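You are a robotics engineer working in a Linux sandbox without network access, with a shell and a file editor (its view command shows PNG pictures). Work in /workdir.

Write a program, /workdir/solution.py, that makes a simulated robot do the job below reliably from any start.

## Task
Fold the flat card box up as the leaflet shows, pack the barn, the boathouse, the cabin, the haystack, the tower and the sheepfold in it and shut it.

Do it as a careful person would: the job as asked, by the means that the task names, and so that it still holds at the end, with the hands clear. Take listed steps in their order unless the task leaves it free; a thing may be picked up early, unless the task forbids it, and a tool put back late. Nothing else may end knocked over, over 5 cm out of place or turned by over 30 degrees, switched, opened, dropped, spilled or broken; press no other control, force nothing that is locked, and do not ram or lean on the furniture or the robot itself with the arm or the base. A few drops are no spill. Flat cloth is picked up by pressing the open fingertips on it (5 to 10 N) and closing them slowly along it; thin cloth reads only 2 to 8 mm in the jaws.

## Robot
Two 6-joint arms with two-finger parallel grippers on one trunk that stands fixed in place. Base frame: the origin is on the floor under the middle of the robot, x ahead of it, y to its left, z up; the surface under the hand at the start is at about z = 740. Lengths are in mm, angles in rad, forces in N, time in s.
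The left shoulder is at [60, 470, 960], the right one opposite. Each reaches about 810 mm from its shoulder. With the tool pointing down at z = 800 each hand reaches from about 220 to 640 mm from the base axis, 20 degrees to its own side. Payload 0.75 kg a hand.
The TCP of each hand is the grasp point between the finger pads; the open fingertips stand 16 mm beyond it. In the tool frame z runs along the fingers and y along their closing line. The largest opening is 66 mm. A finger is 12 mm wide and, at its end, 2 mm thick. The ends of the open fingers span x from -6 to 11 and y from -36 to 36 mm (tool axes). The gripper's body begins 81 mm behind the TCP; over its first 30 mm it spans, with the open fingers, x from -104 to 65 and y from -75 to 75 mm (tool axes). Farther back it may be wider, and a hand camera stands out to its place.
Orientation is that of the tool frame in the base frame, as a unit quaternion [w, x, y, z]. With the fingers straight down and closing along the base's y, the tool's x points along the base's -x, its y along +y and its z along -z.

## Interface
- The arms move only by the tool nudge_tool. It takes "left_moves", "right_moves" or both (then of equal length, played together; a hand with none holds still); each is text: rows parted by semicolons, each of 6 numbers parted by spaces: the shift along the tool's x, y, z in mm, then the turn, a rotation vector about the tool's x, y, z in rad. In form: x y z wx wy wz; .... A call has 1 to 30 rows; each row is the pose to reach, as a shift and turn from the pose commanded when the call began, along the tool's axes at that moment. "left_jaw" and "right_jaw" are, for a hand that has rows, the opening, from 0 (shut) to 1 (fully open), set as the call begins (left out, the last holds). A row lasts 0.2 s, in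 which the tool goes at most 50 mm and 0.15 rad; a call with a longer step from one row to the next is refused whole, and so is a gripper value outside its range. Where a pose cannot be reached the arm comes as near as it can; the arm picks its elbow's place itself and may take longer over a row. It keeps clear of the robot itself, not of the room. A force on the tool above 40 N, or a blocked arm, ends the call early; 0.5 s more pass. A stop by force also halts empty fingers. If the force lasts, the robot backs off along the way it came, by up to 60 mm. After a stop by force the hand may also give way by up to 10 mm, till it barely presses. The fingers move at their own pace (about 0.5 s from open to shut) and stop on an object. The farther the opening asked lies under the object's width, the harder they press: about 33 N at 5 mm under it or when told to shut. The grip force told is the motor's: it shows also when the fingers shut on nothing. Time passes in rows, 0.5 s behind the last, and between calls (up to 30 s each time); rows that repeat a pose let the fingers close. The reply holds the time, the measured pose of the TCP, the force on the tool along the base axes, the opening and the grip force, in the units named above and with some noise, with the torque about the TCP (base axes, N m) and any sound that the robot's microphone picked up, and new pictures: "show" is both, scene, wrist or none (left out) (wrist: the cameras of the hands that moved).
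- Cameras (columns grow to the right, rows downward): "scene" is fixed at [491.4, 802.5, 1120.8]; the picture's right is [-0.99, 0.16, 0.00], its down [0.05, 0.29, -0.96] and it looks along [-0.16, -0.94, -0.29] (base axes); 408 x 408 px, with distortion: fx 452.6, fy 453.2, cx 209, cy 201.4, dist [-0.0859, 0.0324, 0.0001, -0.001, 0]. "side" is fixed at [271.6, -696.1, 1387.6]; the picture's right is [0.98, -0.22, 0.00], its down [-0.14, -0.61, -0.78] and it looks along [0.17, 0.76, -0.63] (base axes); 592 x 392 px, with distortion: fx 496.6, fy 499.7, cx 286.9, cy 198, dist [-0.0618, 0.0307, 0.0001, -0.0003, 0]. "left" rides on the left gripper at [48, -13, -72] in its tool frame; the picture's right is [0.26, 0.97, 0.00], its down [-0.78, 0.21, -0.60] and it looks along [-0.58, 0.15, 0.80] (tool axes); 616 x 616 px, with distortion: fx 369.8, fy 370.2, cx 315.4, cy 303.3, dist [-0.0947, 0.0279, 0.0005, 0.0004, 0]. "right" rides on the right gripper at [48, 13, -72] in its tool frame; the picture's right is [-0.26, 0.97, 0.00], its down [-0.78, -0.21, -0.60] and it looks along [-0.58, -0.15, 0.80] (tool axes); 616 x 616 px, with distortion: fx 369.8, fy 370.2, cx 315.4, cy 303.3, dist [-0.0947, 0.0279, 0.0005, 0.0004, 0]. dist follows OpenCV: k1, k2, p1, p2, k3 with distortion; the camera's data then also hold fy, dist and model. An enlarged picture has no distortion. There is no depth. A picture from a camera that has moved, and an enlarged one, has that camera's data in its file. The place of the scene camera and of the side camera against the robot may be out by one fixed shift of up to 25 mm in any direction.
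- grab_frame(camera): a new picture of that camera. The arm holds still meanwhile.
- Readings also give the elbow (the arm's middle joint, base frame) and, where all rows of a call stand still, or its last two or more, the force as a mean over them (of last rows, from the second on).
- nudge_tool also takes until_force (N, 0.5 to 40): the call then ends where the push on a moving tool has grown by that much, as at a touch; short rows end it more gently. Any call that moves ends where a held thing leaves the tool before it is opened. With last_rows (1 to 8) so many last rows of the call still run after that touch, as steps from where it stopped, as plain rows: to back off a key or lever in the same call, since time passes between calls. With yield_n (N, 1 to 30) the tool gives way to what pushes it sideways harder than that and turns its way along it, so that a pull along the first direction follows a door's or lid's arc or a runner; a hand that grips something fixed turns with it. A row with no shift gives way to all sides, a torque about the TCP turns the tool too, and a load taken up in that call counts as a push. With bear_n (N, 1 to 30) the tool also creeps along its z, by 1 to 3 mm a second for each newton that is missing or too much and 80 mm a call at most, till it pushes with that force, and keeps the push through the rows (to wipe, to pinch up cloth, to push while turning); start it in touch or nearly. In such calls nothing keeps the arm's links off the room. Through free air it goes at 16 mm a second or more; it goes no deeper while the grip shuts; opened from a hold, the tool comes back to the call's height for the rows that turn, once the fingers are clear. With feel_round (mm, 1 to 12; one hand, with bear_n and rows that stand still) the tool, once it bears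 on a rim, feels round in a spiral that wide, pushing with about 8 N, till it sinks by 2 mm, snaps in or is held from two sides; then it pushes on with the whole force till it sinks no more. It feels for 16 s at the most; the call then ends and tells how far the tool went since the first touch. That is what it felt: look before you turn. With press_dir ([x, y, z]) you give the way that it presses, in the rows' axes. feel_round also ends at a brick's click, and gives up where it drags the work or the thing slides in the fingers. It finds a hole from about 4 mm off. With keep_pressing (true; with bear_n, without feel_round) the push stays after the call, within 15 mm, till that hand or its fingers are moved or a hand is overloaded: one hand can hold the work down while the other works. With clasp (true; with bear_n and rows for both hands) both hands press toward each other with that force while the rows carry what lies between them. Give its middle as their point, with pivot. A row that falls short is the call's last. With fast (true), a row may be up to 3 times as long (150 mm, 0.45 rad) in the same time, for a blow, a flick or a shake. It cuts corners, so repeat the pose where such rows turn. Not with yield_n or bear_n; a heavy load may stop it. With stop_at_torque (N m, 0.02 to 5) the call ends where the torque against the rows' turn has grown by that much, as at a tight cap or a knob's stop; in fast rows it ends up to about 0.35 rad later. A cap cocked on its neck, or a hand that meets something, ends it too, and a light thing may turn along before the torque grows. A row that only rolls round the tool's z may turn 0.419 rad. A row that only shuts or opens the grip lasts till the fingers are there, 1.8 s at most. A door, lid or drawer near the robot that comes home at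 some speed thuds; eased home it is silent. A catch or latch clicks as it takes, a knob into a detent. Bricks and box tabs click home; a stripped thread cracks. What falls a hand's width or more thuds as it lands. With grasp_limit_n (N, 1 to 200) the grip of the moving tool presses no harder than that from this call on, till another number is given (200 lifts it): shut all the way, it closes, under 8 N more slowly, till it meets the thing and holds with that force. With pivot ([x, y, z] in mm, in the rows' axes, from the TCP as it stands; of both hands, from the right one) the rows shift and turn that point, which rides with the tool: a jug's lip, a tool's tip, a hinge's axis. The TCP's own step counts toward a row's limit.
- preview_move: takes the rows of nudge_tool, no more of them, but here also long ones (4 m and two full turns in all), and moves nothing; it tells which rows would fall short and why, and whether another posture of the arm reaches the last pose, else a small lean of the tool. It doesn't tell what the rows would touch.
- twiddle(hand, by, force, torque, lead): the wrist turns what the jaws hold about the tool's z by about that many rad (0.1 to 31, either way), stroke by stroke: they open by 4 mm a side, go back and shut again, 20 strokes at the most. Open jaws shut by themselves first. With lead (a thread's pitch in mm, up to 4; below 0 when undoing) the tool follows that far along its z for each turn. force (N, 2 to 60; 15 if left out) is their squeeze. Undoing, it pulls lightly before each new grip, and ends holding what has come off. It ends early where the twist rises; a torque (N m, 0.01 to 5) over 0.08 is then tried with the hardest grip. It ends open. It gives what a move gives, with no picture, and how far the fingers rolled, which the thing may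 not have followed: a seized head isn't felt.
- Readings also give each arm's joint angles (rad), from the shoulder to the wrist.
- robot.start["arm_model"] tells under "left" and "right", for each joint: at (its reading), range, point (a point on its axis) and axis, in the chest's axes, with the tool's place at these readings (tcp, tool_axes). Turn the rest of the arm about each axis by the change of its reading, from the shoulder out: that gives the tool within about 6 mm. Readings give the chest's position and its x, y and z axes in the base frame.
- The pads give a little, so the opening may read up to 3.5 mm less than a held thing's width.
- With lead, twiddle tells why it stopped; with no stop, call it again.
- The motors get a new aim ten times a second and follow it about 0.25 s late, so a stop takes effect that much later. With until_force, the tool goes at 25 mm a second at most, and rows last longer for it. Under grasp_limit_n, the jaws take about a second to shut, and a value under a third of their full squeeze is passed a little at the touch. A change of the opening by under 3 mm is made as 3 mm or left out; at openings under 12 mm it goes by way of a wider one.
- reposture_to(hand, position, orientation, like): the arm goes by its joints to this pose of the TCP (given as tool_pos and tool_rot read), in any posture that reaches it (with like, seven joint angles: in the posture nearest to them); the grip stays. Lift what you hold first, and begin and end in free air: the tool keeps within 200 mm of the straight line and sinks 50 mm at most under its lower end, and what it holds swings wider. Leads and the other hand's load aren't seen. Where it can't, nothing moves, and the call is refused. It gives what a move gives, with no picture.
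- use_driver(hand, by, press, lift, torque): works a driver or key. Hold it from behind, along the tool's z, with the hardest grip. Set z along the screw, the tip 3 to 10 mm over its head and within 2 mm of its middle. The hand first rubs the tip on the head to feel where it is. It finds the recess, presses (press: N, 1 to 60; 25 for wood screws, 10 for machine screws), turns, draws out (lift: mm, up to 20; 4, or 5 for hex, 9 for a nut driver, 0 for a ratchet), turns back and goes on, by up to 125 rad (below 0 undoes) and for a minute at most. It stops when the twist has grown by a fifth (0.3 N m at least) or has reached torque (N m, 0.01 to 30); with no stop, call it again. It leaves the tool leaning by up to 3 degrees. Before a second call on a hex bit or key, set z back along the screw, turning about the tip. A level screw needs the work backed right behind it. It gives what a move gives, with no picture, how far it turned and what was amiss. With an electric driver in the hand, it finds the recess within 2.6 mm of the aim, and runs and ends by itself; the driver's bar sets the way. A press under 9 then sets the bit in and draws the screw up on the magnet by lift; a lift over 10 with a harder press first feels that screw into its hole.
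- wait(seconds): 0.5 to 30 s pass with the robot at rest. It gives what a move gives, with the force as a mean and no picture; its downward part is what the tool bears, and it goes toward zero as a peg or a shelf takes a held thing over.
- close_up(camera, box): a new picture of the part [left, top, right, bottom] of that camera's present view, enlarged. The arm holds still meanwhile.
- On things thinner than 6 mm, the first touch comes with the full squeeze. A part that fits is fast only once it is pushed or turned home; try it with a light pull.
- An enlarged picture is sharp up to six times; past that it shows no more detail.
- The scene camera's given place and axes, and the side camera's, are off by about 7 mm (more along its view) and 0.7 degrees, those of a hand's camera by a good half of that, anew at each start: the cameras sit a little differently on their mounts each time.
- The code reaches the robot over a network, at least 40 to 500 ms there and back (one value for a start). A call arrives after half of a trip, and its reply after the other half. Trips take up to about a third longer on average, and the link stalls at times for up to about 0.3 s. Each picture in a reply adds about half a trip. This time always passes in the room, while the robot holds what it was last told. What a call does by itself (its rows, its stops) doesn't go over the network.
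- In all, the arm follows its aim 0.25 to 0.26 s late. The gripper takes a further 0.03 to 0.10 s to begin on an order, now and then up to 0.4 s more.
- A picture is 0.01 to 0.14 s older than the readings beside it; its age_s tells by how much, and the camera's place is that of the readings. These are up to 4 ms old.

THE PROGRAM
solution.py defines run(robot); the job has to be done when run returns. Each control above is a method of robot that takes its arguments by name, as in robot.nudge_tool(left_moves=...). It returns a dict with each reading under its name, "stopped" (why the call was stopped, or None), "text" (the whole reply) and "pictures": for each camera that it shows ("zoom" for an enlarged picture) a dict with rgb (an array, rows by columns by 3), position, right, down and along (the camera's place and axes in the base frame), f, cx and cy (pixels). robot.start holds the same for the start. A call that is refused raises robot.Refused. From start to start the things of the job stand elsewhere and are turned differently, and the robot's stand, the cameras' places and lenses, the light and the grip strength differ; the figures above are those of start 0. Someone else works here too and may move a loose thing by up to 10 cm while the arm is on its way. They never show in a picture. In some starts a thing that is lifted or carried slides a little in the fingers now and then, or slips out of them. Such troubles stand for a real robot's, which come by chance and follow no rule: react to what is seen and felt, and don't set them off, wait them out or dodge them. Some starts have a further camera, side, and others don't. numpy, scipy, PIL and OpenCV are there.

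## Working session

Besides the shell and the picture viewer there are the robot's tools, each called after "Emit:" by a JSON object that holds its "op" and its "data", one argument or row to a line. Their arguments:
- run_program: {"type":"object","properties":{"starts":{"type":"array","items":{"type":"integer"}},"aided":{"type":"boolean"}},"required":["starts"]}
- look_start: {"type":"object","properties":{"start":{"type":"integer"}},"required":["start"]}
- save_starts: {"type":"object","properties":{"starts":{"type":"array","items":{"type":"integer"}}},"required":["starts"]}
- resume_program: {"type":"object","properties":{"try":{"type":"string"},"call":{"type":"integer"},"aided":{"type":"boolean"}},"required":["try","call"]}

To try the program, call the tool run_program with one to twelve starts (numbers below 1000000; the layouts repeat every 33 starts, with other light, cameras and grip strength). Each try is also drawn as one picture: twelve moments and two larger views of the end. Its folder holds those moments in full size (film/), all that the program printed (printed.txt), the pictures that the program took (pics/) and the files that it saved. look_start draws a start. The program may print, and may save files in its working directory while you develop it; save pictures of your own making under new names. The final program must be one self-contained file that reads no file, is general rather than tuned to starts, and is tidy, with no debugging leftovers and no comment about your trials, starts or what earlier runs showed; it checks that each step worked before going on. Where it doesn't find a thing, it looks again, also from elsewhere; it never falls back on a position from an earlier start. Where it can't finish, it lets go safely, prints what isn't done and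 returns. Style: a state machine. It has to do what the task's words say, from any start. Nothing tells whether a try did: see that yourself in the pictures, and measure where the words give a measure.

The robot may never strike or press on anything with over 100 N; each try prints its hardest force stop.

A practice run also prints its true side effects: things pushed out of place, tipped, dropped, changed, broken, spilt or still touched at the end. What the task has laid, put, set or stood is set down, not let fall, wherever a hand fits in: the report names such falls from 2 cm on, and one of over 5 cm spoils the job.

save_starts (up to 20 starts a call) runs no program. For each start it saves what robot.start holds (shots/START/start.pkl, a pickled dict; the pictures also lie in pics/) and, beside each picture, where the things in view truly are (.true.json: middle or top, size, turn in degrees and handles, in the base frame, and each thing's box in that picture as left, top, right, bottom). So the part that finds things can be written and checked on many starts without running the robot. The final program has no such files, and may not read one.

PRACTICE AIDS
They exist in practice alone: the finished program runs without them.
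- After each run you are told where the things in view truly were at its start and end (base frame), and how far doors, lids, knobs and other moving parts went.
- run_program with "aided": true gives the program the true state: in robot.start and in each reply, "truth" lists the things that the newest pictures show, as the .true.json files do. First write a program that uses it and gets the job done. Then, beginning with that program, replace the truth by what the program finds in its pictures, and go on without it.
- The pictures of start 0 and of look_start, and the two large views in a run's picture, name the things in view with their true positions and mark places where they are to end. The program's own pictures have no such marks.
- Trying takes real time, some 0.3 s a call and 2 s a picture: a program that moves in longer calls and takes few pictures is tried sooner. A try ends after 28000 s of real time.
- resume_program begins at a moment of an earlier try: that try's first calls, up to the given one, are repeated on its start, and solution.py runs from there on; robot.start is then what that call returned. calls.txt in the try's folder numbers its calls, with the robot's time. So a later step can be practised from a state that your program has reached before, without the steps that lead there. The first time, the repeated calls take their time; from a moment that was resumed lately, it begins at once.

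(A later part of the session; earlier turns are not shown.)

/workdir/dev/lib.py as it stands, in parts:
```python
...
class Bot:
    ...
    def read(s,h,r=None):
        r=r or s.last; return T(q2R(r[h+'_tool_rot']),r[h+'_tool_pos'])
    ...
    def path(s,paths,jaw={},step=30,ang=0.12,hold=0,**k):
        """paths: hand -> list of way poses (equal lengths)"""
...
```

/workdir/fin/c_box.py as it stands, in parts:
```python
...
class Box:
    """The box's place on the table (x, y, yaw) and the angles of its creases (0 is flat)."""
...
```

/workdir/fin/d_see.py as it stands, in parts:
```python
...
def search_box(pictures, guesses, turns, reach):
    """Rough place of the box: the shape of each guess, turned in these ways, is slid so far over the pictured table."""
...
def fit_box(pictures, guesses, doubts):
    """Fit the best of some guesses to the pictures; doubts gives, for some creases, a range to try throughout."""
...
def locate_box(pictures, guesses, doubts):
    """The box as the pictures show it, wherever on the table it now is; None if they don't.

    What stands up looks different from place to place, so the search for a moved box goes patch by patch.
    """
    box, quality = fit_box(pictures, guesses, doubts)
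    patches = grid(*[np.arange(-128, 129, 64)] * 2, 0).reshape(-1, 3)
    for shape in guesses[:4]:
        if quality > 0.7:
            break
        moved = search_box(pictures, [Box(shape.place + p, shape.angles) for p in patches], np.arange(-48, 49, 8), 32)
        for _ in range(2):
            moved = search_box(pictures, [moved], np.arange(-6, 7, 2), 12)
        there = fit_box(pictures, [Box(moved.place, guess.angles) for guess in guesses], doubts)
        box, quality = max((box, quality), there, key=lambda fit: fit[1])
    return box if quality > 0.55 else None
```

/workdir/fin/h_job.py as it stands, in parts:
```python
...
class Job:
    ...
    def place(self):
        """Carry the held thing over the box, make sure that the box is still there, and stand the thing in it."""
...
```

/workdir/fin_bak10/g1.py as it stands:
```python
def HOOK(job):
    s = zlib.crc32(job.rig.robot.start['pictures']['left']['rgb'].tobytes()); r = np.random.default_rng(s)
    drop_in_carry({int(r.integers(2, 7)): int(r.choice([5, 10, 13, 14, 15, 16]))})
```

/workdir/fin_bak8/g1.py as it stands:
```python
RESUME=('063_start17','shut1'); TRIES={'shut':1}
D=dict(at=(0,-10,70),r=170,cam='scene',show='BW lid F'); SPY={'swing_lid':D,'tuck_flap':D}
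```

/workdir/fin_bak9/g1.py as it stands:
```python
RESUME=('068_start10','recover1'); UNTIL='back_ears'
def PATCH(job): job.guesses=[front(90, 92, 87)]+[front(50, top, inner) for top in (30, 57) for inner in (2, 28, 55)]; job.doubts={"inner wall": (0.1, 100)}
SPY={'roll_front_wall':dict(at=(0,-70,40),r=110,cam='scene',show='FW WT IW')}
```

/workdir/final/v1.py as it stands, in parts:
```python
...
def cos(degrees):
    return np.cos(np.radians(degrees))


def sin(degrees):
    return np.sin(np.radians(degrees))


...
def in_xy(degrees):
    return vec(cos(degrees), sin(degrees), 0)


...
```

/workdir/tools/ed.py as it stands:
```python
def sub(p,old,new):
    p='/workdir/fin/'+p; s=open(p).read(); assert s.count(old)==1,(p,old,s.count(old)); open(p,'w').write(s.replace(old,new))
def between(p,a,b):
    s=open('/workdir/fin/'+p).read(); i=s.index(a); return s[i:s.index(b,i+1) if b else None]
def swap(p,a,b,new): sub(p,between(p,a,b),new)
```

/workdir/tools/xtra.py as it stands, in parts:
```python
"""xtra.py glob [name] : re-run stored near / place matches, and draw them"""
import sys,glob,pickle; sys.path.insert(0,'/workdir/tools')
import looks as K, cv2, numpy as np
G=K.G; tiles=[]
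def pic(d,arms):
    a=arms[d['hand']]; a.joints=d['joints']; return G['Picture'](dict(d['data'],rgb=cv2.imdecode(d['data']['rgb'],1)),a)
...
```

```bash
cd /workdir; cat > /tmp/e8.py <<'EOF'
import sys; sys.path.insert(0,'/workdir/tools')
from ed import *
swap('d_see.py', "        for _ in range(2):\n            moved = search_box", "        box, quality = max((box, quality)", '''        place = search_box(pictures, [moved], np.arange(-6, 7, 2), 12).place
        starts = [Box(place + dy * in_xy(place[2] + 90), shape.angles) for dy in (-45, -30, -15, 15, 30, 45)]
        there = fit_box(pictures, starts + [Box(place, guess.angles) for guess in guesses], doubts)
''')
sub('d_see.py', "so the search for a moved box goes patch by patch.\n", "so the search for a moved box goes patch by patch;\n    a raised lid leaves the place along the box's length in some doubt.\n")
EOF
python3 /tmp/e8.py; cat > /tmp/t2.py <<'EOF'
import sys,time; sys.path.insert(0,'/workdir/tools')
from xtra import *
D,arms=K.read('077_start26'); l=D['looks'][1]; P=[pic(d,arms) for d in l['pics']]
for n in (2,4):
    t=time.process_time(); b=G['locate_box'](P[:n],[G['Box'](*e) for e in l['expected']],l['doubts']); print(b and (b.place,b.angles[-5:]),time.process_time()-t)
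r=np.random.default_rng(2)
for run in ('076_start105','076_start32','071_start58'):
    D,arms=K.read(run); out=[]; t=time.process_time()
    for l in D['looks']:
        if not l['pics'] or not l['box']: continue
        P=[pic(d,arms) for d in l['pics']]; a=r.uniform(0,6.3); d=np.array([100*np.cos(a),100*np.sin(a),r.uniform(-25,25)]); gs=[G['Box'](e[0]+d,e[1]) for e in l['expected']]
        b=G['locate_box'](P,gs,l['doubts']); out.append(l['state'][:4]+(' %.0f/%.0f'%(np.abs(b.place-l['box'][0]).max(),np.abs(b.angles-l['box'][1]).max()) if b else ' NONE'))
    print(run,' | '.join(out),'%.0fs'%(time.process_time()-t),flush=True)
EOF
timeout 570 python3 /tmp/t2.py
```

```text
(array([ 344.81, -158.55,   -0.31]), array([36.64, 24.43, 91.55, 96.09, 84.18])) 10.238223224999999
(array([ 345.35, -158.79,   -0.14]), array([35.64, 25.54, 92.26, 95.6 , 81.77])) 26.160536949
076_start105 side 0/0 | side 0/0 | side 0/0 | side 0/0 | fron 0/0 | fron 0/0 | fron 0/0 | fron 0/5 | roll 0/0 | back 0/0 | back 0/0 | back 0/0 | wing 0/0 | wing 0/0 | flap 0/0 | make 0/0 | shut 0/6 56s
076_start32 side 0/0 | side 0/0 | side 0/0 | fron 0/0 | fron 0/0 | fron 0/0 | fron 0/25 | roll 0/1 | back 0/0 | back 0/0 | back 0/0 | wing 0/0 | wing 0/0 | flap 0/0 | make 0/0 | shut NONE | shut 0/16 | shut 1/6 67s
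071_start58 side 0/0 | side 0/0 | side 0/0 | side 0/0 | side 0/0 | fron 0/0 | fron 0/0 | fron 0/0 | fron 0/2 | roll 0/0 | back 0/0 | back 0/0 | back 0/0 | wing 0/0 | wing 0/0 | flap 0/0 | shut 0/3 50s
```

```bash
cd /workdir && ls && wc -l fin/*.py && cat mk2.sh
```

```text
__pycache__
dev
fin
fin_bak10
fin_bak11
fin_bak8
fin_bak9
final
mk.sh
mk2.sh
o.sh
pics
runs
shots
solution.py
start0
sum.sh
tools
v
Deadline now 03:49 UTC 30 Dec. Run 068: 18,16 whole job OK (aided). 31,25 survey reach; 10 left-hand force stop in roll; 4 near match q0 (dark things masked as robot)
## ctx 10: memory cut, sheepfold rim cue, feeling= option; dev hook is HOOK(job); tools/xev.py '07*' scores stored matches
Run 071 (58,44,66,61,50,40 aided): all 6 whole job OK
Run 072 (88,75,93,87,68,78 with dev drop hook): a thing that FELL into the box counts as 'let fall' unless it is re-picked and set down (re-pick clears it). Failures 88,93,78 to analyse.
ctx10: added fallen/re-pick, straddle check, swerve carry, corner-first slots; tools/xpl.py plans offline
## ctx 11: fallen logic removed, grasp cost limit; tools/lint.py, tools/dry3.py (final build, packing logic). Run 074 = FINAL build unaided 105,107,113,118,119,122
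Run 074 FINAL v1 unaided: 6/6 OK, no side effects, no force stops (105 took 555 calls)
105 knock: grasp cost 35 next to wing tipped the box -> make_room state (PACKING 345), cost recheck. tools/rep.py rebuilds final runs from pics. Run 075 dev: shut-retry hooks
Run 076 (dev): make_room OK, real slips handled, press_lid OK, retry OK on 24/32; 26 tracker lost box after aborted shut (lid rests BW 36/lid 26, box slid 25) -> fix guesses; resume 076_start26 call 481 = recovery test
   143 fin/a_geom.py
   278 fin/b_arm.py
   134 fin/c_box.py
   293 fin/d_see.py
   437 fin/e_fold.py
   353 fin/f_things.py
     4 fin/g1.py
    12 fin/g2.py
   436 fin/h_job.py
   114 fin/z_dev.py
  2204 total
#!/bin/bash
cd /workdir; out=""; for f in "$@"; do out="$out $(ls fin/$f*.py | head -1)"; done; cat $out > solution.py; python3 -m py_compile solution.py
```

```bash
cd /workdir && cat tools/rep.py && cat fin/g1.py
```

```text
"""rebuild the state of a FINAL-build run from its pics:  R=Rep('074_start105'); R.pics(451)"""
import sys,glob,json,pickle,os; sys.path.insert(0,'/workdir/tools')
import numpy as np, cv2, off
G=off.load('a_','b_','c_','d_','e_','f_','h_'); globals().update({k:v for k,v in G.items() if not k.startswith('__')})
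class Rep:
    def __init__(s,run):
        s.dir='/workdir/runs/%s/pics/'%run; n=int(run.split('start')[1]); st=pickle.load(open('/workdir/shots/%d/start.pkl'%n,'rb'))
        s.arms={h:Arm(h,st) for h in HANDS}; s.nums=sorted({int(os.path.basename(f)[:3]) for f in glob.glob(s.dir+'*t.png')})[1:]
        s.rig=Rig.__new__(Rig); s.rig.arms=s.arms; s.rig.frame=np.eye(4); c='/tmp/rep_%s.pkl'%run
        P=s.pics(s.nums[0])
        if os.path.exists(c):
            for h,e in pickle.load(open(c,'rb')).items(): s.arms[h].set_errors(e)
            return
        blank=search_box(P,Box((350,0,0)),np.arange(-60,61,4)); S=[sight_blank(P+s.pics(*s.nums[1:3]),blank)]; calibrate(list(s.arms.values()),S)
        P=s.pics(*s.nums[3:10]); S.append(sight_blank(P,search_box(P[:2],Box((390,-55,5)),np.arange(-40,41,4)))); print(calibrate(list(s.arms.values()),S)[1])
        pickle.dump({h:a.errors for h,a in s.arms.items()},open(c,'wb'))
    def pics(s,*ns):
        out=[]
        for n in ns:
            for h in HANDS:
                f=s.dir+'%03d_%s'%(n,h)
                if os.path.exists(f+'.png'):
                    d=json.load(open(f+'.json')); d['rgb']=cv2.imread(f+'.png')[...,::-1].copy(); a=s.arms[h]
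                    a.joints=a.solve(camera_pose(d)@inverse(a.given_mount))[0]; out.append(Picture(d,a))
        return out
    def box(s,n,place=(383,-60,0)):
        b=Box(place,[0,90,90,89,89,90,90,90,92,87,41,1,95,95,60]); return locate_box(s.pics(n),[b],{})
RESUME = ('076_start26', 'recover2')
def HOOK(job):
    job.guesses = [{"back wall": w, "lid": l, "lid flap": f} for w, l, f in ((88, 92, 87), (46, 29, 62), (52, 55, 62))] + [{}]
    job.doubts = {"lid": (0.1, 100), "back wall": (25, 92), "lid flap": (30, 110)}
```

```bash
cd /workdir && cat fin/h_job.py
```

```text
# ---------------------------------------------------------------------------- the state machine

# Views for the hand cameras: (orientation of the tool, the point looked at, its distance).
OVERVIEW = {"left": (tool(-Z, -X), (330, 110, TABLE_Z), 380), "right": (tool(-Z, -X), (330, -130, TABLE_Z), 380)}
ROUGH_VIEWS = [
    {"left": (tool(lean(0, -30), Y), (0, 110, 0), 320), "right": (tool(lean(0, 20), -Y), (0, -30, 0), 330)},
    {"left": (tool(lean(-8, -25), (1, 0.5, 0)), (10, 150, 0), 300),
     "right": (tool(lean(-8, 18), (1, -0.3, 0)), (10, -60, 0), 300)},
]
FINE_VIEWS = [
    {"left": (tool(-Z, -X), (-20, 190, 0), 250), "right": (tool(-Z, -X), (-20, -100, 0), 250)},
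    {"left": (tool(lean(0, -55), -X), (-60, 150, 0), 250), "right": (tool(lean(0, 45), -X), (-60, -70, 0), 270)},
    {"left": (tool(lean(-15, -30), (-1, -0.6, 0)), (-70, 60, 0), 230),
     "right": (tool(lean(25, 25), (-1, -1, 0)), (50, -80, 0), 250)},
    {"left": (tool(lean(25, -25), (-1, 1, 0)), (70, 130, 0), 230), "right": (tool(lean(0, 25), -Y), (0, -70, 0), 260)},
    {"left": (tool(lean(0, -35), Y), (0, -40, 0), 260), "right": (tool(lean(0, 15), X), (20, -110, 0), 250)},
    {"left": (tool(lean(0, -35), Y), (0, 150, 0), 260), "right": (tool(lean(-13, 0), Y), (0, -100, 0), 230)},
    {"left": (tool(lean(0, -40), X), (40, 190, 0), 230), "right": (tool(lean(13, 0), Y), (-30, -100, 0), 230)},
]
BOX_VIEWS = [
    {"left": (upright(-12), (0, 100, 20), 300), "right": (upright(15), (0, -60, 20), 290)},
    {"left": (tool(lean(15, -15), (-1, 0.6, 0)), (0, 60, 20), 340),
     "right": (tool(lean(15, 15), (-1, -0.6, 0)), (0, -30, 20), 340)},
]
SEARCH_VIEWS = [
    {"left": (tool(lean(22, -12), -X), (225, 170, 0), 360), "right": (tool(lean(22, 12), -X), (225, -130, 0), 360)},
    {"left": (tool(lean(0, -10), -X), (125, 260, 0), 340), "right": (tool(lean(0, 8), -X), (95, -200, 0), 360)},
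    {"left": (tool(lean(0, -15), Y), (265, 180, 0), 320), "right": (tool(lean(0, 12), -X), (10, 0, 0), 300)},
    {"left": (tool(lean(0, -12), -X), (10, 0, 0), 320), "right": (tool(lean(12, 15), -Y), (255, -170, 0), 320)},
]
FURTHER_VIEWS = [
    {"left": (tool(lean(0, -32), Y), (35, 200, 0), 360), "right": (tool(lean(-10, 20), -Y), (-35, -150, 0), 320)},
    {"left": (tool(lean(-10, -30), Y), (165, 100, 0), 355), "right": (tool(lean(10, 10), -Y), (185, -270, 0), 320)},
    {"left": (tool(lean(-12, -25), Y), (-65, 120, 0), 340), "right": (tool(lean(0, 30), -Y), (205, -20, 0), 340)},
]

# Stations of the box: its distance from the robot, and its turn.
FAR = (390, 5)                  # its left side is clear of the robot's stand
NEAR = (331, -2)                # its right side is within reach
WORK = (378, 0)                 # both hands get at all its parts
PACKING = (345, 0)              # a hand fits between it and the things
DRIFT = (20, 28, 8)             # how far it may stray from a station where that matters little


def front(wall, top, inner):
    return {"front wall": wall, "wall top": top, "inner wall": inner}


class Job:
    """Each state is a method that returns the next state's name.

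    A folding state moves on only once the pictures show its step done; till then it tries it and looks again.
    """

    def __init__(self, robot):
        self.rig = Rig(robot)
        self.box = None
        self.sightings = []
        self.guesses, self.doubts = [{}], {}    # how the creases may have changed since the last look
        self.bends = {}
        self.pinching = False
        self.places = {}                        # of the things found
        self.furniture = None
        self.grasp = None                       # of the thing that is held
        self.misses = Counter()                 # failed attempts at each thing
        self.interrupted = None

    def take_box(self, box):
        for name, place in self.places.items():
            if self.box.holds(place):
                self.places[name] = carried(place, self.box.frame(), box.frame())
        self.box, self.rig.frame = box, box.frame()

    def packed(self):
        """The things in the box that are out of the way of the lid's wings and flap."""
        def stowed(name, place):
            x, y, _ = apply(inverse(self.box.frame()) @ on_table(*place), corners_of(name)).T
            return np.abs(x).max() < 74 and y.min() > -61 and y.max() < 73

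        return [name for name, place in self.places.items() if stowed(name, place)]

    def all_inside(self):
        return sum(map(self.box.holds, self.places.values())) == len(THINGS)

    def look(self):
        """Find the box anew with the free hands, and return their pictures."""
        self.rig.frame = self.box.frame()
        busy = "right" if self.pinching else self.grasp and self.grasp.hand
        hands = [hand for hand in HANDS if hand != busy]
        for hand in hands:
            self.rig.rise(hand, 110)
        pictures = []
        for views in BOX_VIEWS:
            pictures += self.rig.photograph({hand: views[hand] for hand in hands})
            box = len(pictures) > 1 and locate_box(pictures, [self.box.folded(g) for g in self.guesses], self.doubts)
            if box:
                self.take_box(box)
                self.guesses, self.doubts = [{}], {}
                return pictures
        raise Trouble("the box is not to be seen")

    def fold(self, action, *arguments, guesses, doubts):
        """Do a fold and look what came of it; doubts gives the creases that may be anywhere in a range."""
        self.guesses, self.doubts = guesses, doubts
        action(self.rig, self.box, *arguments)
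        self.look()

    def bend(self, name, first, wanted):
        """How far to bend a crease: at a further attempt, further by what it sprang back too much."""
        self.bends[name] = first if name not in self.bends or self.box[name] < wanted - 25 else min(
            self.bends[name] + (wanted - self.box[name]) / 0.6, first + 15)
        return self.bends[name]

    def station(self, x, yaw):
        return vec(x, np.clip(self.box.place[1], -68, -40), yaw)

    def is_at(self, station, leeway):
        return np.all(np.abs(self.box.place - self.station(*station)) < leeway)

    def move_to(self, station, leeway=(10, 15, 5)):
        """Bring the box to a station unless it is there.  It trails the hands, so each attempt aims further beyond."""
        for attempt in range(1, 5):
            if self.is_at(station, leeway):
                return
            goal = self.station(*station)
            beyond = goal + attempt * np.clip((goal - self.box.place) / 2, (-4, -4, -1), (4, 4, 1))
            if self.box["front wall"] > 80:
                self.pinch()
                slide_box(self.rig, self.box, beyond)
            else:
                drag_blank(self.rig, self.box, [beyond])
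            self.take_box(Box(goal, self.box.angles))
            self.look()
        raise Trouble("the box does not get to its place")

    def pinch(self):
        if not self.pinching:
            pinch_front_wall(self.rig)
            self.pinching = True

    def hold_at_work(self):
        self.move_to(WORK, DRIFT)
        self.pinch()

    def unpinch(self):
        if self.pinching:
            let_go_front_wall(self.rig)
            self.pinching = False

    def contents_seen(self):
        """Look whether the packed things are where they were set down."""
        pictures = self.look()
        survey = Survey(self.box).add(pictures)
        fits = {name: survey.match(name, self.places[name]) for name in self.packed()}
        seen = {name: place for name, (place, quality) in fits.items() if quality > 0.3}
        self.places.update(seen)
        return len(seen) == len(fits)

    def let_go(self):
        """Put a held thing back, open the jaws, and take the hands up, first along their fingers."""
        rig, grasp = self.rig, self.grasp
        rig.frame = np.eye(4)
        if grasp:
            rig.rise(grasp.hand, TABLE_Z + 200)
            rig.travel({**PARKED, grasp.hand: shift(0, 0, 200) @ grasp.pose})
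            self.grasp = None
            release(rig, grasp.hand, grasp.pose)
        self.pinching = False
        for hand in HANDS[::-1]:
            here = rig.pose(hand)
            if rig.tip(hand)[2] < TABLE_Z + 200:
                rig.move(hand, here, jaw=rig.arms[hand].width + 14, rest=2, grasp_limit_n=200)
                rig.move(hand, rig.within_reach(hand, here @ shift(0, 0, -60)), step=10)
                rig.rise(hand, TABLE_Z + 200)

    def step(self, state):
        try:
            return getattr(self, state)()
        except Trouble as trouble:
            print(f"{state}: {trouble}")
            if state != "recover":
                self.interrupted = state
            return "recover"

    # The states.

    def recover(self):
        self.let_go()
        if not self.bends:
            return "survey"
        if self.interrupted in ("search", "pick", "place"):
            return "search"
        self.guesses = self.guesses + [{}]
        self.look()
        return self.interrupted

    def survey(self):
        """Find the flat blank, and learn from it roughly how the arms' readings are off."""
        rig = self.rig
        rig.frame = np.eye(4)
        pictures = rig.photograph(OVERVIEW)
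        blank = search_box(pictures, [Box((350, 0, 0))], np.arange(-60, 61, 4), 360)
        rig.frame = on_table(*blank.place[:2], 0)
        for views in ROUGH_VIEWS:
            pictures += rig.photograph(views)
        self.sightings = [sight_blank(pictures, blank)]
        if len(self.sightings[0]) < 4:
            return "survey"
        blank, agreeing = calibrate(list(rig.arms.values()), self.sightings)
        self.take_box(blank)
        return "lay_out" if min(agreeing) >= 2 else "survey"

    def lay_out(self):
        """Bring the blank square before the robot, keeping it back while it moves along the table."""
        x, y, _ = self.box.place
        goal = self.station(*FAR)
        back = [vec(min(x, goal[0] - 0.7 * (goal[1] - y)), *goal[1:])] if goal[1] - y > 60 else []
        drag_blank(self.rig, self.box, back + [goal])
        self.take_box(Box(goal))
        return "measure"

    def measure(self):
        """Learn the arms' errors well, from postures like those of the work."""
        pictures = [p for views in FINE_VIEWS for p in self.rig.photograph(views)]
        sightings = sight_blank(pictures, search_box(pictures[:2], [self.box], np.arange(-40, 41, 4), 360))
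        if len(sightings) < 10:
            return "survey"
        self.sightings.append(sightings)
        blank, agreeing = calibrate(list(self.rig.arms.values()), self.sightings)
        if min(agreeing) < 5:
            return "survey"
        self.take_box(blank)
        self.sightings = []
        return "sides"

    def sides(self):
        for way, station in ((-1, FAR), (1, NEAR)):
            name, ears = side_name(way), [side_name(way, end + " ear") for end in ("front", "back")]
            if self.box[name] < 87:
                self.move_to(station)
                self.fold(fold_side, way, self.bend(name, 156, 92), guesses=[{name: 92, **dict.fromkeys(ears, -40)}],
                          doubts={name: (0.1, 130), **dict.fromkeys(ears, (-60, 15))})
                return "sides"
        return "front_ears"

    def front_ears(self):
        for way in (1, -1):
            name = side_name(way, "front ear")
            if self.box[name] < 76:
                self.move_to(WORK)
                self.fold(fold_front_ear, way, self.bend(name, 150, 85),
                          guesses=[{name: 85}], doubts={name: (-60, 130)})
                return "front_ears"
        return "front_wall"

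    def front_wall(self):
        if self.box["front wall"] > 30:
            return "roll_over"
        self.move_to(WORK, DRIFT)
        self.fold(raise_front_wall, guesses=[front(50, 30, 2), front(25, 15, 2), front(0.1, 0.1, 0.1)], doubts={})
        return "front_wall"

    def roll_over(self):
        if self.box["front wall"] > 80 and self.rig.clicks:
            return "back_ears"
        if self.box["front wall"] < 80:
            self.move_to(WORK, DRIFT)
        sprung = [front(50, top, inner) for top in (30, 57) for inner in (2, 28, 55)]
        self.fold(roll_front_wall, guesses=[front(90, 92, 87)] + sprung, doubts={"inner wall": (0.1, 100)})
        return "roll_over"

    def back_ears(self):
        for way in (1, -1):
            name = side_name(way, "back ear")
            if self.box[name] < 80:
                self.hold_at_work()
                self.fold(fold_back_ear, way, self.bend(name, 157, 90),
                          guesses=[{name: 90}], doubts={name: (-60, 130)})
                return "back_ears"
        return "back_wall"

    def back_wall(self):
        if lid_slope(self.box) > 30:
            return "wings"
        self.hold_at_work()
        self.fold(raise_back_wall, guesses=[{"back wall": 42, "lid": 1}], doubts={"back wall": (0.1, 80)})
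        return "back_wall"

    def wings(self):
        for way in (1, -1):
            name = side_name(way, "lid wing")
            if self.box[name] < 89:
                self.hold_at_work()
                self.fold(fold_wing, way, 15, guesses=[{name: 96}], doubts={name: (0.1, 140)})
                return "wings"
        return "flap"

    def flap(self):
        angle = self.box["lid flap"]
        if 53 < angle < 75:
            return "make_room"
        self.hold_at_work()
        self.fold(fold_flap, self.bend("lid flap", 108, 60) if angle < 60 else 30,
                  guesses=[{"lid flap": 60}], doubts={"lid flap": (0.1, 100)})
        return "flap"

    def make_room(self):
        """Draw the box back from the things."""
        self.move_to(PACKING)
        self.unpinch()
        return "shut" if self.all_inside() else "search"

    def search(self):
        """Look over the table and into the box for the six things, and map what else stands there."""
        pictures = self.look()
        if not self.is_at(PACKING, DRIFT):
            return "make_room"
        survey = Survey(self.box).add(pictures)
        found = {name: self.places[name] for name in self.packed()}
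        for more in (SEARCH_VIEWS, FURTHER_VIEWS):
            for views in more:
                survey.add(self.rig.photograph(views))
            found.update(survey.find())
            if len(found) == len(THINGS) and not self.misses:
                break
        self.places, self.furniture = found, survey.furniture(found)
        return "pick"

    def planner(self, name):
        self.rig.frame = np.eye(4)
        return Planner(self.rig, self.box, self.furniture, self.places, name)

    def pick(self):
        """Take the thing that is easiest to get at, after a close look that it is still there."""
        rig, waiting = self.rig, [name for name in self.places if name not in self.packed()]
        grasps = [grasp for grasp in (self.planner(name).grasp() for name in waiting if self.misses[name] < 5) if grasp]
        if not grasps:
            return "shut" if self.all_inside() else "search"
        grasp = min(grasps, key=lambda g: g.cost + 30 * self.misses[g.name] - 70 * self.box.holds(self.places[g.name]))
        hover(rig, grasp)
        planned = self.places[grasp.name]
        yaws = planned[2] + vec(0, -4, 4, -8, 8)
        seen, quality = Survey(self.box).add(rig.snapshots([grasp.hand])).match(grasp.name, planned, yaws)
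        if quality > 0.22:
            self.places[grasp.name] = seen
            grasp = grasp._replace(pose=on_table(*seen) @ inverse(on_table(*planned)) @ grasp.pose)
            cost = self.planner(grasp.name).cost(grasp.hand, approach(grasp.pose), grasp.opening)
            if np.linalg.norm((seen - planned)[:2]) > 8 or cost > grasp.cost + 10:
                return "pick"
            if close_on(rig, grasp):
                self.grasp = grasp
                return "place"
            rig.move(grasp.hand, grasp.pose, grasp.pose @ shift(0, 0, -80), jaw=grasp.opening, grasp_limit_n=200)
        self.misses[grasp.name] += 1
        return "search"

    def place(self):
        """Carry the held thing over the box, make sure that the box is still there, and stand the thing in it."""
        rig, grasp = self.rig, self.grasp
        planner = self.planner(grasp.name)
        end = planner.set_down(grasp)
        rig.move(grasp.hand, *planner.carry(grasp, end), step=25, swing=0.12, rest=2)
        held = rig.arms[grasp.hand].width > 10
        if held:
            borne, due = support(rig.snapshots(HANDS), self.box, 5)
            if borne < 0.5 * due:
                rig.rise(grasp.hand, TABLE_Z + 200)
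                rig.travel(PARKED)
                self.look()
                return "place"
            held = release(rig, grasp.hand, end)
        rig.move(grasp.hand, rig.aim(grasp.hand), grasp_limit_n=200)
        self.grasp = None
        origin = self.places.pop(grasp.name)
        rig.rise(grasp.hand, TABLE_Z + 180)
        if held:
            self.places[grasp.name] = carried(origin, grasp.pose, end)
            if self.contents_seen():
                return "pick"
        self.misses[grasp.name] += 1
        return "search"

    def shut(self):
        gape = 180 - self.box["back wall"] - self.box["lid"]
        if gape < 5:
            return "done"
        if gape > 15 and not 50 < self.box["lid flap"] < 78:
            return "flap"
        if gape > 15 and not self.is_at(PACKING, DRIFT):
            return "make_room"
        outcomes = [{"back wall": wall, "lid": lid, "lid flap": flap}
                    for wall, lid, flap in ((88, 92, 87), (46, 29, 62), (52, 55, 62))]
        self.fold(shut_lid if gape > 15 else press_lid, guesses=outcomes + [{}],
                  doubts={"lid": (0.1, 100), "back wall": (25, 92), "lid flap": (30, 110)})
        return "shut"


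# How often each state may be entered, in the order of the job, and what it is for.
STATES = {
    "survey": (5, "finding the flat box"),
    "lay_out": (5, "laying it out"),
    "measure": (5, "measuring it"),
    "sides": (9, "raising the sides"),
    "front_ears": (8, "folding in the front ears"),
    "front_wall": (5, "raising the front wall"),
    "roll_over": (5, "locking the front wall"),
    "back_ears": (8, "folding in the back ears"),
    "back_wall": (5, "raising the back wall"),
    "wings": (10, "folding the lid's wings"),
    "flap": (8, "folding the lid's flap"),
    "make_room": (6, "making room"),
    "search": (12, "finding the things"),
    "pick": (30, "picking them up"),
    "place": (20, "packing them"),
    "shut": (7, "shutting the lid"),
    "recover": (10, None),
}


def run(robot):
    job, state, entered = Job(robot), "survey", Counter()
    while state != "done" and entered[state] < STATES[state][0]:
        entered[state] += 1
        state = job.step(state)
    if state == "done":
        print("The box is folded, packed and shut.")
        return
    try:
        job.let_go()
    except Trouble as trouble:
        print(f"letting go: {trouble}")
    remaining = list(STATES)[list(STATES).index(job.interrupted if state == "recover" else state):-1]
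    print("Not done:", ", ".join(STATES[name][1] for name in remaining))
    print("Not packed:", ", ".join(name for name in THINGS if name not in job.packed()) or "nothing")
```

```bash
cd /workdir && cat fin/d_see.py
```

```text
# -------------------------------------------------------------------------------------- seeing

CARD_WARMTH = 0.40          # log(red / blue) of card, less that of the grey table
FINGERTIP_ROW = 195         # a hand's own fingers show below this row of its pictures


class Picture:
    """A hand camera's picture, split into brightness and two colour channels."""

    def __init__(self, data, arm):
        self.data, self.arm, self.joints = data, arm, arm.joints
        rgb = cv2.GaussianBlur(data["rgb"].astype(np.float32), (0, 0), 0.7)
        red, green, blue = np.log(rgb + 14).transpose(2, 0, 1)
        self.light, self.warm, self.green = green.copy(), red - blue, green - (red + blue) / 2
        dark = rgb[..., 0] < 0.42 * np.percentile(rgb[..., 0], 80)
        if arm.grey is None:
            arm.grey = self.table_colour(~dark & (rgb.max(axis=2) < 245))
        self.warm -= arm.grey[0]
        self.green -= arm.grey[1]
        self.tan = np.clip(self.warm / CARD_WARMTH, 0, 1)
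        black = dark & (cv2.blur(self.warm, (5, 5)) < 1.45 * CARD_WARMTH)
        black = cv2.morphologyEx(black.astype(np.uint8), cv2.MORPH_OPEN, np.ones((11, 11)))
        black[FINGERTIP_ROW] = 0
        _, patches, sizes, _ = cv2.connectedComponentsWithStats(black)
        reaching_in = np.isin(patches, np.r_[patches[0], patches[-1], patches[:, 0], patches[:, -1]])
        robot = black * (reaching_in & (sizes[patches, cv2.CC_STAT_AREA] > 3000))
        self.clear = cv2.erode(1 - robot, np.ones((11, 11)), borderValue=0).astype(np.float32)

    def table_colour(self, usable):
        """The colour that is common in the picture and has card's colour common beside it."""
        counts, bounds = np.histogram(self.warm[usable], np.arange(-0.6, 1.6, 0.01))
        counts = cv2.GaussianBlur(counts.astype(float), (0, 0), 3).ravel()
        step = round(100 * CARD_WARMTH)
        table = usable & (np.abs(self.warm - bounds[np.argmax(counts[:-step] * counts[step:])]) < 0.08)
        return np.median(self.warm[table]), np.median(self.green[table])

    def camera(self):
        return self.arm.true_pose(self.joints) @ self.arm.mount

    def project(self, points, camera=None):
        """Pixels of points; those behind the camera land outside the picture."""
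        camera = self.camera() if camera is None else camera
        local = (np.asarray(points, float) - camera[:3, 3]) @ camera[:3, :3]
        flat = local[..., :2] / np.maximum(local[..., 2:], 1e-3)
        x, y = np.moveaxis(np.clip(flat, -2, 2), -1, 0)
        k1, k2, p1, p2, _ = self.data["dist"]
        square = x * x + y * y
        radial = 1 + k1 * square + k2 * square ** 2
        u = x * radial + 2 * p1 * x * y + p2 * (square + 2 * x * x)
        v = y * radial + p1 * (square + 2 * y * y) + 2 * p2 * x * y
        return np.stack([self.data["f"] * u + self.data["cx"], self.data["fy"] * v + self.data["cy"]], axis=-1)

    def lines(self, camera, points, tangents, outwards):
        """Edge points in the picture, with the unit normals there that lead off the card."""
        pixels = self.project(points, camera)
        normals = unit(self.project(points + tangents, camera) - pixels)[:, ::-1] * [1, -1]
        way = np.sum(normals * (self.project(points + outwards, camera) - pixels), axis=1)
        return pixels, normals * np.where(way < 0, -1, 1)[:, None]

    def cardness(self):
        """1 on card, -1 on other things, 0 where the robot is in the way."""
        card = (np.abs(self.warm - CARD_WARMTH - 0.08) < 0.25) & (np.abs(self.green - 0.04) < 0.08)
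        return (2 * card - 1).astype(np.float32) * self.clear


def sample(image, pixels):
    count = pixels.size // 2
    table = np.resize(pixels.astype(np.float32), (count // 256 + 1, 256, 2))
    values = cv2.remap(np.asarray(image, np.float32), table, None, cv2.INTER_LINEAR)
    return values.ravel()[:count].reshape(pixels.shape[:-1])


def grid(xs, ys, z):
    x, y = np.meshgrid(xs, ys)
    return np.stack([x, y, np.full(x.shape, z)], axis=-1)


def profiles(image, pixels, normals, radius):
    """The image across each edge, in half pixels out to 4 beyond the radius, smoothed along the edge."""
    offsets = np.arange(-radius - 4, radius + 4.1, 0.5)
    across = pixels[:, None] + normals[:, None] * offsets[:, None]
    along = normals[:, None, ::-1] * [1, -1]
    return sum(sample(image, across + step * along) for step in (-3, 0, 3)) / 3


def drops(profile):
    return profile[:, 6:-10] - profile[:, 10:-6]


def peaks(responses, radius):
    """The offset and the height of each response's peak."""
    peak = responses[:, 1:-1].argmax(axis=1) + 1
    before, top, after = (responses[np.arange(len(peak)), peak + i] for i in (-1, 0, 1))
    between = np.clip(0.5 * (before - after) / np.minimum(before - 2 * top + after, -1e-6), -1, 1)
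    return 0.5 * (peak + between) - radius, top


def search_box(pictures, guesses, turns, reach):
    """Rough place of the box: the shape of each guess, turned in these ways, is slid so far over the pictured table."""
    cell, half = 4, 360
    steps = np.arange(-half - reach, half + reach + 1, cell)
    cards = [p.cardness() for p in pictures]
    best = (-np.inf, None)
    for guess in guesses:
        middle = guess.place[:2]
        ground = grid(middle[0] + steps, middle[1] + steps, TABLE_Z + CARD)
        tables = [(sample(card, p.project(ground)), p.camera()[:3, 3]) for p, card in zip(pictures, cards)]
        for yaw in guess.place[2] + turns:
            poses = Box([*middle, yaw], guess.angles).panel_poses()
            outlines = [apply(p, np.insert(panel[3], 2, CARD, axis=1)) for p, panel in zip(poses, PANELS.values())]
            scores = 0
            for table, eye in tables:
                shape = np.zeros((2 * half // cell + 1,) * 2, np.float32)
                for corners in outlines:
                    cast = eye + (corners - eye) * (eye[2] - TABLE_Z - CARD) / np.maximum(eye[2] - corners[:, 2:], 20)
                    cv2.fillPoly(shape, [np.round((cast[:, :2] - middle + half) / cell).astype(np.int32)], 1)
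                scores += cv2.matchTemplate(table, 2 * shape - cv2.dilate(shape, np.ones((13, 13))), cv2.TM_CCORR)
            _, score, _, spot = cv2.minMaxLoc(scores)
            if score > best[0]:
                best = score, Box([*middle + cell * vec(*spot) - reach, yaw], guess.angles)
    return best[1]


# ------------------------------------------------------------ learning the arms' errors

ERROR_SPREAD = vec(1.5, 0.6, 0.6, 4, 2, 2, 0.3, 0.3, 0.3, 3, 3, 3, 0.4, 0.4, 0.2, 4, 4, 1.5)


def fit_camera(picture, blank):
    """The camera's pose against the flat blank and the weights of a twist of it, or None."""
    camera = inverse(blank.frame()) @ picture.camera()
    points, outwards = EDGE_POINTS[EDGE_IS_CUT] + Z * CARD / 2, EDGE_NORMALS[EDGE_IS_CUT]
    rim = np.all([panel_at(points + reach * outwards) < 0 for reach in (4, 7, 10)], axis=0)
    tan = np.exp(picture.light - picture.green) * np.sinh(picture.warm / 2)
    tan = np.where(picture.warm > 2.5 * CARD_WARMTH, 0, tan / np.percentile(tan, 90)).astype(np.float32)
    for radius in (24, 16, 10, 6, 4, 3, 2, 2):
        pixels, normals = picture.lines(camera, points, np.cross(outwards, Z), outwards)
        found, drop = peaks(drops(profiles(tan, pixels, normals, radius)), radius)
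        targets = pixels + normals * found[:, None]
        visible = (sample(picture.clear, pixels) > 0.5) & (rim | (radius < 4))
        good = visible & (sample(picture.clear, targets) > 0.5) & (drop > 0.15)
        if good.sum() < 40:
            return None
        facing = np.sum(unit(camera[:3, 3] - points) * outwards, axis=1) > 0.1
        weights = np.where(facing & (radius < 4), 0.4, 1.0)[good]

        def misses(v):
            moved = picture.project(points[good], camera @ twist(v))
            return np.sum((moved - targets[good]) * normals[good], axis=1) * weights

        step, information = robust_step(misses, np.zeros(6), 0, np.repeat([3, 12], 3), max(0.5, radius / 5))
        close = np.sum(np.abs(misses(step)) < 1)
        camera = camera @ twist(step)
    if close < 0.6 * visible.sum():
        return None
    spread = 2 * np.linalg.inv(information) + np.diag([0.04 ** 2] * 3 + [0.2 ** 2] * 3)
    return camera, np.linalg.inv(np.linalg.cholesky(spread))


def sight_blank(pictures, blank):
    """(picture, camera against the blank, weights) for each picture that shows the blank well."""
    fits = [(p, fit_camera(p, search_box([p], [blank], np.arange(-9, 10, 3), 200))) for p in pictures]
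    return [(p, *fit) for p, fit in fits if fit]


def calibrate(arms, series):
    """Fit both arms' errors to series of sightings, each of the blank lying in one place.

    Returns the blank as it lay last, and for each hand the number of those sightings that agree.
    """
    def seen_place(picture, camera, _):
        frame = picture.camera() @ inverse(camera)
        return (*frame[:2, 3], yaw_of(frame))

    def misses(v):
        for arm, errors in zip(arms, v[:36].reshape(2, 18)):
            arm.set_errors(errors)
        return np.concatenate([weights @ twist_of(inverse(on_table(*place) @ camera) @ picture.camera())
                               for place, sightings in zip(v[36:].reshape(-1, 3), series)
                               for picture, camera, weights in sightings])

    places = np.ravel([np.median([seen_place(*s) for s in sightings], axis=0) for sightings in series])
    v = prior = np.r_[np.zeros(36), places]
    for scale in (200, 20, 6, 3, 2):
        v = robust_step(misses, v, prior, np.r_[ERROR_SPREAD, ERROR_SPREAD, np.full(len(places), 100)], scale)[0]
    errors = np.linalg.norm(misses(v).reshape(-1, 6), axis=1)[-len(series[-1]):]
    agreeing = [s[0].arm for s, error in zip(series[-1], errors) if error < 6]
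    return Box(v[-3:]), [agreeing.count(arm) for arm in arms]


# ---------------------------------------------------------------------- following the box

# which edge points, the offsets to their visible rims, where they were found, and how well (0 to 1)
Edges = namedtuple("Edges", "numbers rims pixels normals weights strength")


def find_edges(picture, box, radius):
    """Look for the edges that the box should show in a picture, within a radius (pixels).

    An edge shows as a step from card to table, as the dark band of the flutes, or as a step of shade.
    """
    camera = picture.camera()
    eye = camera[:3, 3]
    points, outwards, faces = box.edges()
    tangents, rays, distance = np.cross(outwards, faces), unit(points - eye), np.linalg.norm(points - eye, axis=1)
    across = unit(np.cross(tangents, rays))
    across *= np.where(np.sum(across * outwards, axis=1) < 0, -1, 1)[:, None]
    behind = box.depths(eye, points + 4 * across)
    outline = np.isinf(behind)
    fluted = ~outline & EDGE_IS_FLUTED & (np.sum(rays * outwards, axis=1) < -0.4)
    bent = np.abs(box.angles[EDGE_PANELS]) > 30
    shaded = ~outline & ~fluted & (bent | EDGE_IS_CUT & (behind > distance + 10))
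    thickness = np.where(EDGE_IS_CUT, np.abs(np.sum(faces * across, axis=1)), outline) * ~fluted
    rims = across * (CARD / 2 * thickness)[:, None]
    pixels, normals = picture.lines(camera, points + rims, tangents, across)
    unhidden = box.depths(eye, points - 0.5 * outwards) > distance - 5
    used = np.flatnonzero((outline | fluted | shaded) & unhidden & (sample(picture.clear, pixels) > 0.5))
    pixels, normals, outline, fluted = pixels[used], normals[used], outline[used, None], fluted[used, None]
    light = profiles(picture.light, pixels, normals, radius)
    band = np.minimum(light[:, 1:-15], light[:, 15:-1]) - light[:, 8:-8]
    shade = np.abs(drops(light)) / 0.1
    responses = np.where(outline, drops(profiles(picture.tan, pixels, normals, radius)) / 0.4,
                         np.where(fluted, np.maximum(band / 0.15, np.minimum(0.5 * shade, 0.9)), shade))
    found, strength = peaks(responses, radius)
    targets = pixels + normals * found[:, None]
    crowd = cKDTree(pixels).query_ball_point(pixels, 2.2, return_length=True)
    weights = np.where(outline | fluted, 1, 0.5).ravel() * sample(picture.clear, targets) / crowd
    return Edges(used, rims[used], targets, normals, weights, np.clip(strength, 0, 1))


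def support(pictures, box, radius=2):
    """The weight of the box's edges that the pictures bear out, and of all that should show."""
    found = [find_edges(p, box, radius) for p in pictures]
    return sum(e.weights @ e.strength for e in found), sum(e.weights.sum() for e in found)


def refine_box(pictures, box, radii):
    """Fit the box's place and all creases that have been bent to the edges in the pictures."""
    free = np.flatnonzero(box.angles)
    cameras = [p.camera() for p in pictures]

    def box_of(v):
        changed = Box(v[:3])
        changed.angles[free] = v[3:]
        return changed

    def misses(v):
        points = box_of(v).edges()[0]
        return np.concatenate([[0]] + [
            np.sum((picture.project(points[e.numbers] + e.rims, camera) - e.pixels) * e.normals, axis=1)
            * e.weights * (e.strength > 0.4) for picture, camera, e in zip(pictures, cameras, found)])

    v = prior = np.r_[box.place, box.angles[free]]
    for radius in radii:
        found = [find_edges(p, box_of(v), radius) for p in pictures]
        spread = np.r_[20, 20, 10, np.full(len(free), 3 if radius < 9 else 0.1)]
        v = robust_step(misses, v, prior, spread, max(0.6, radius / 5))[0]
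    return box_of(v)


def fit_box(pictures, guesses, doubts):
    """Fit the best of some guesses to the pictures; doubts gives, for some creases, a range to try throughout."""
    def merit(trial):
        borne, due = support(pictures, trial, 3)
        return borne - 0.5 * due

    box = max((refine_box(pictures, guess, (14, 9, 7, 5)) for guess in guesses), key=merit)
    for name, (low, high) in list(doubts.items()) * min(len(doubts), 2):
        box = max([box] + [box.folded({name: a}) for a in np.arange(low, high, 5)], key=merit)
    box = refine_box(pictures, box, (5, 3, 2))
    borne, due = support(pictures, box)
    return box, borne / (due + 30)


def locate_box(pictures, guesses, doubts):
    """The box as the pictures show it, wherever on the table it now is; None if they don't.

    What stands up looks different from place to place, so the search for a moved box goes patch by patch;
    a raised lid leaves the place along the box's length in some doubt.
    """
    box, quality = fit_box(pictures, guesses, doubts)
    patches = grid(*[np.arange(-128, 129, 64)] * 2, 0).reshape(-1, 3)
    for shape in guesses[:4]:
        if quality > 0.7:
            break
        moved = search_box(pictures, [Box(shape.place + p, shape.angles) for p in patches], np.arange(-48, 49, 8), 32)
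        place = search_box(pictures, [moved], np.arange(-6, 7, 2), 12).place
        starts = [Box(place + dy * in_xy(place[2] + 90), shape.angles) for dy in (-45, -30, -15, 15, 30, 45)]
        there = fit_box(pictures, starts + [Box(place, guess.angles) for guess in guesses], doubts)
        box, quality = max((box, quality), there, key=lambda fit: fit[1])
    return box if quality > 0.55 else None
```

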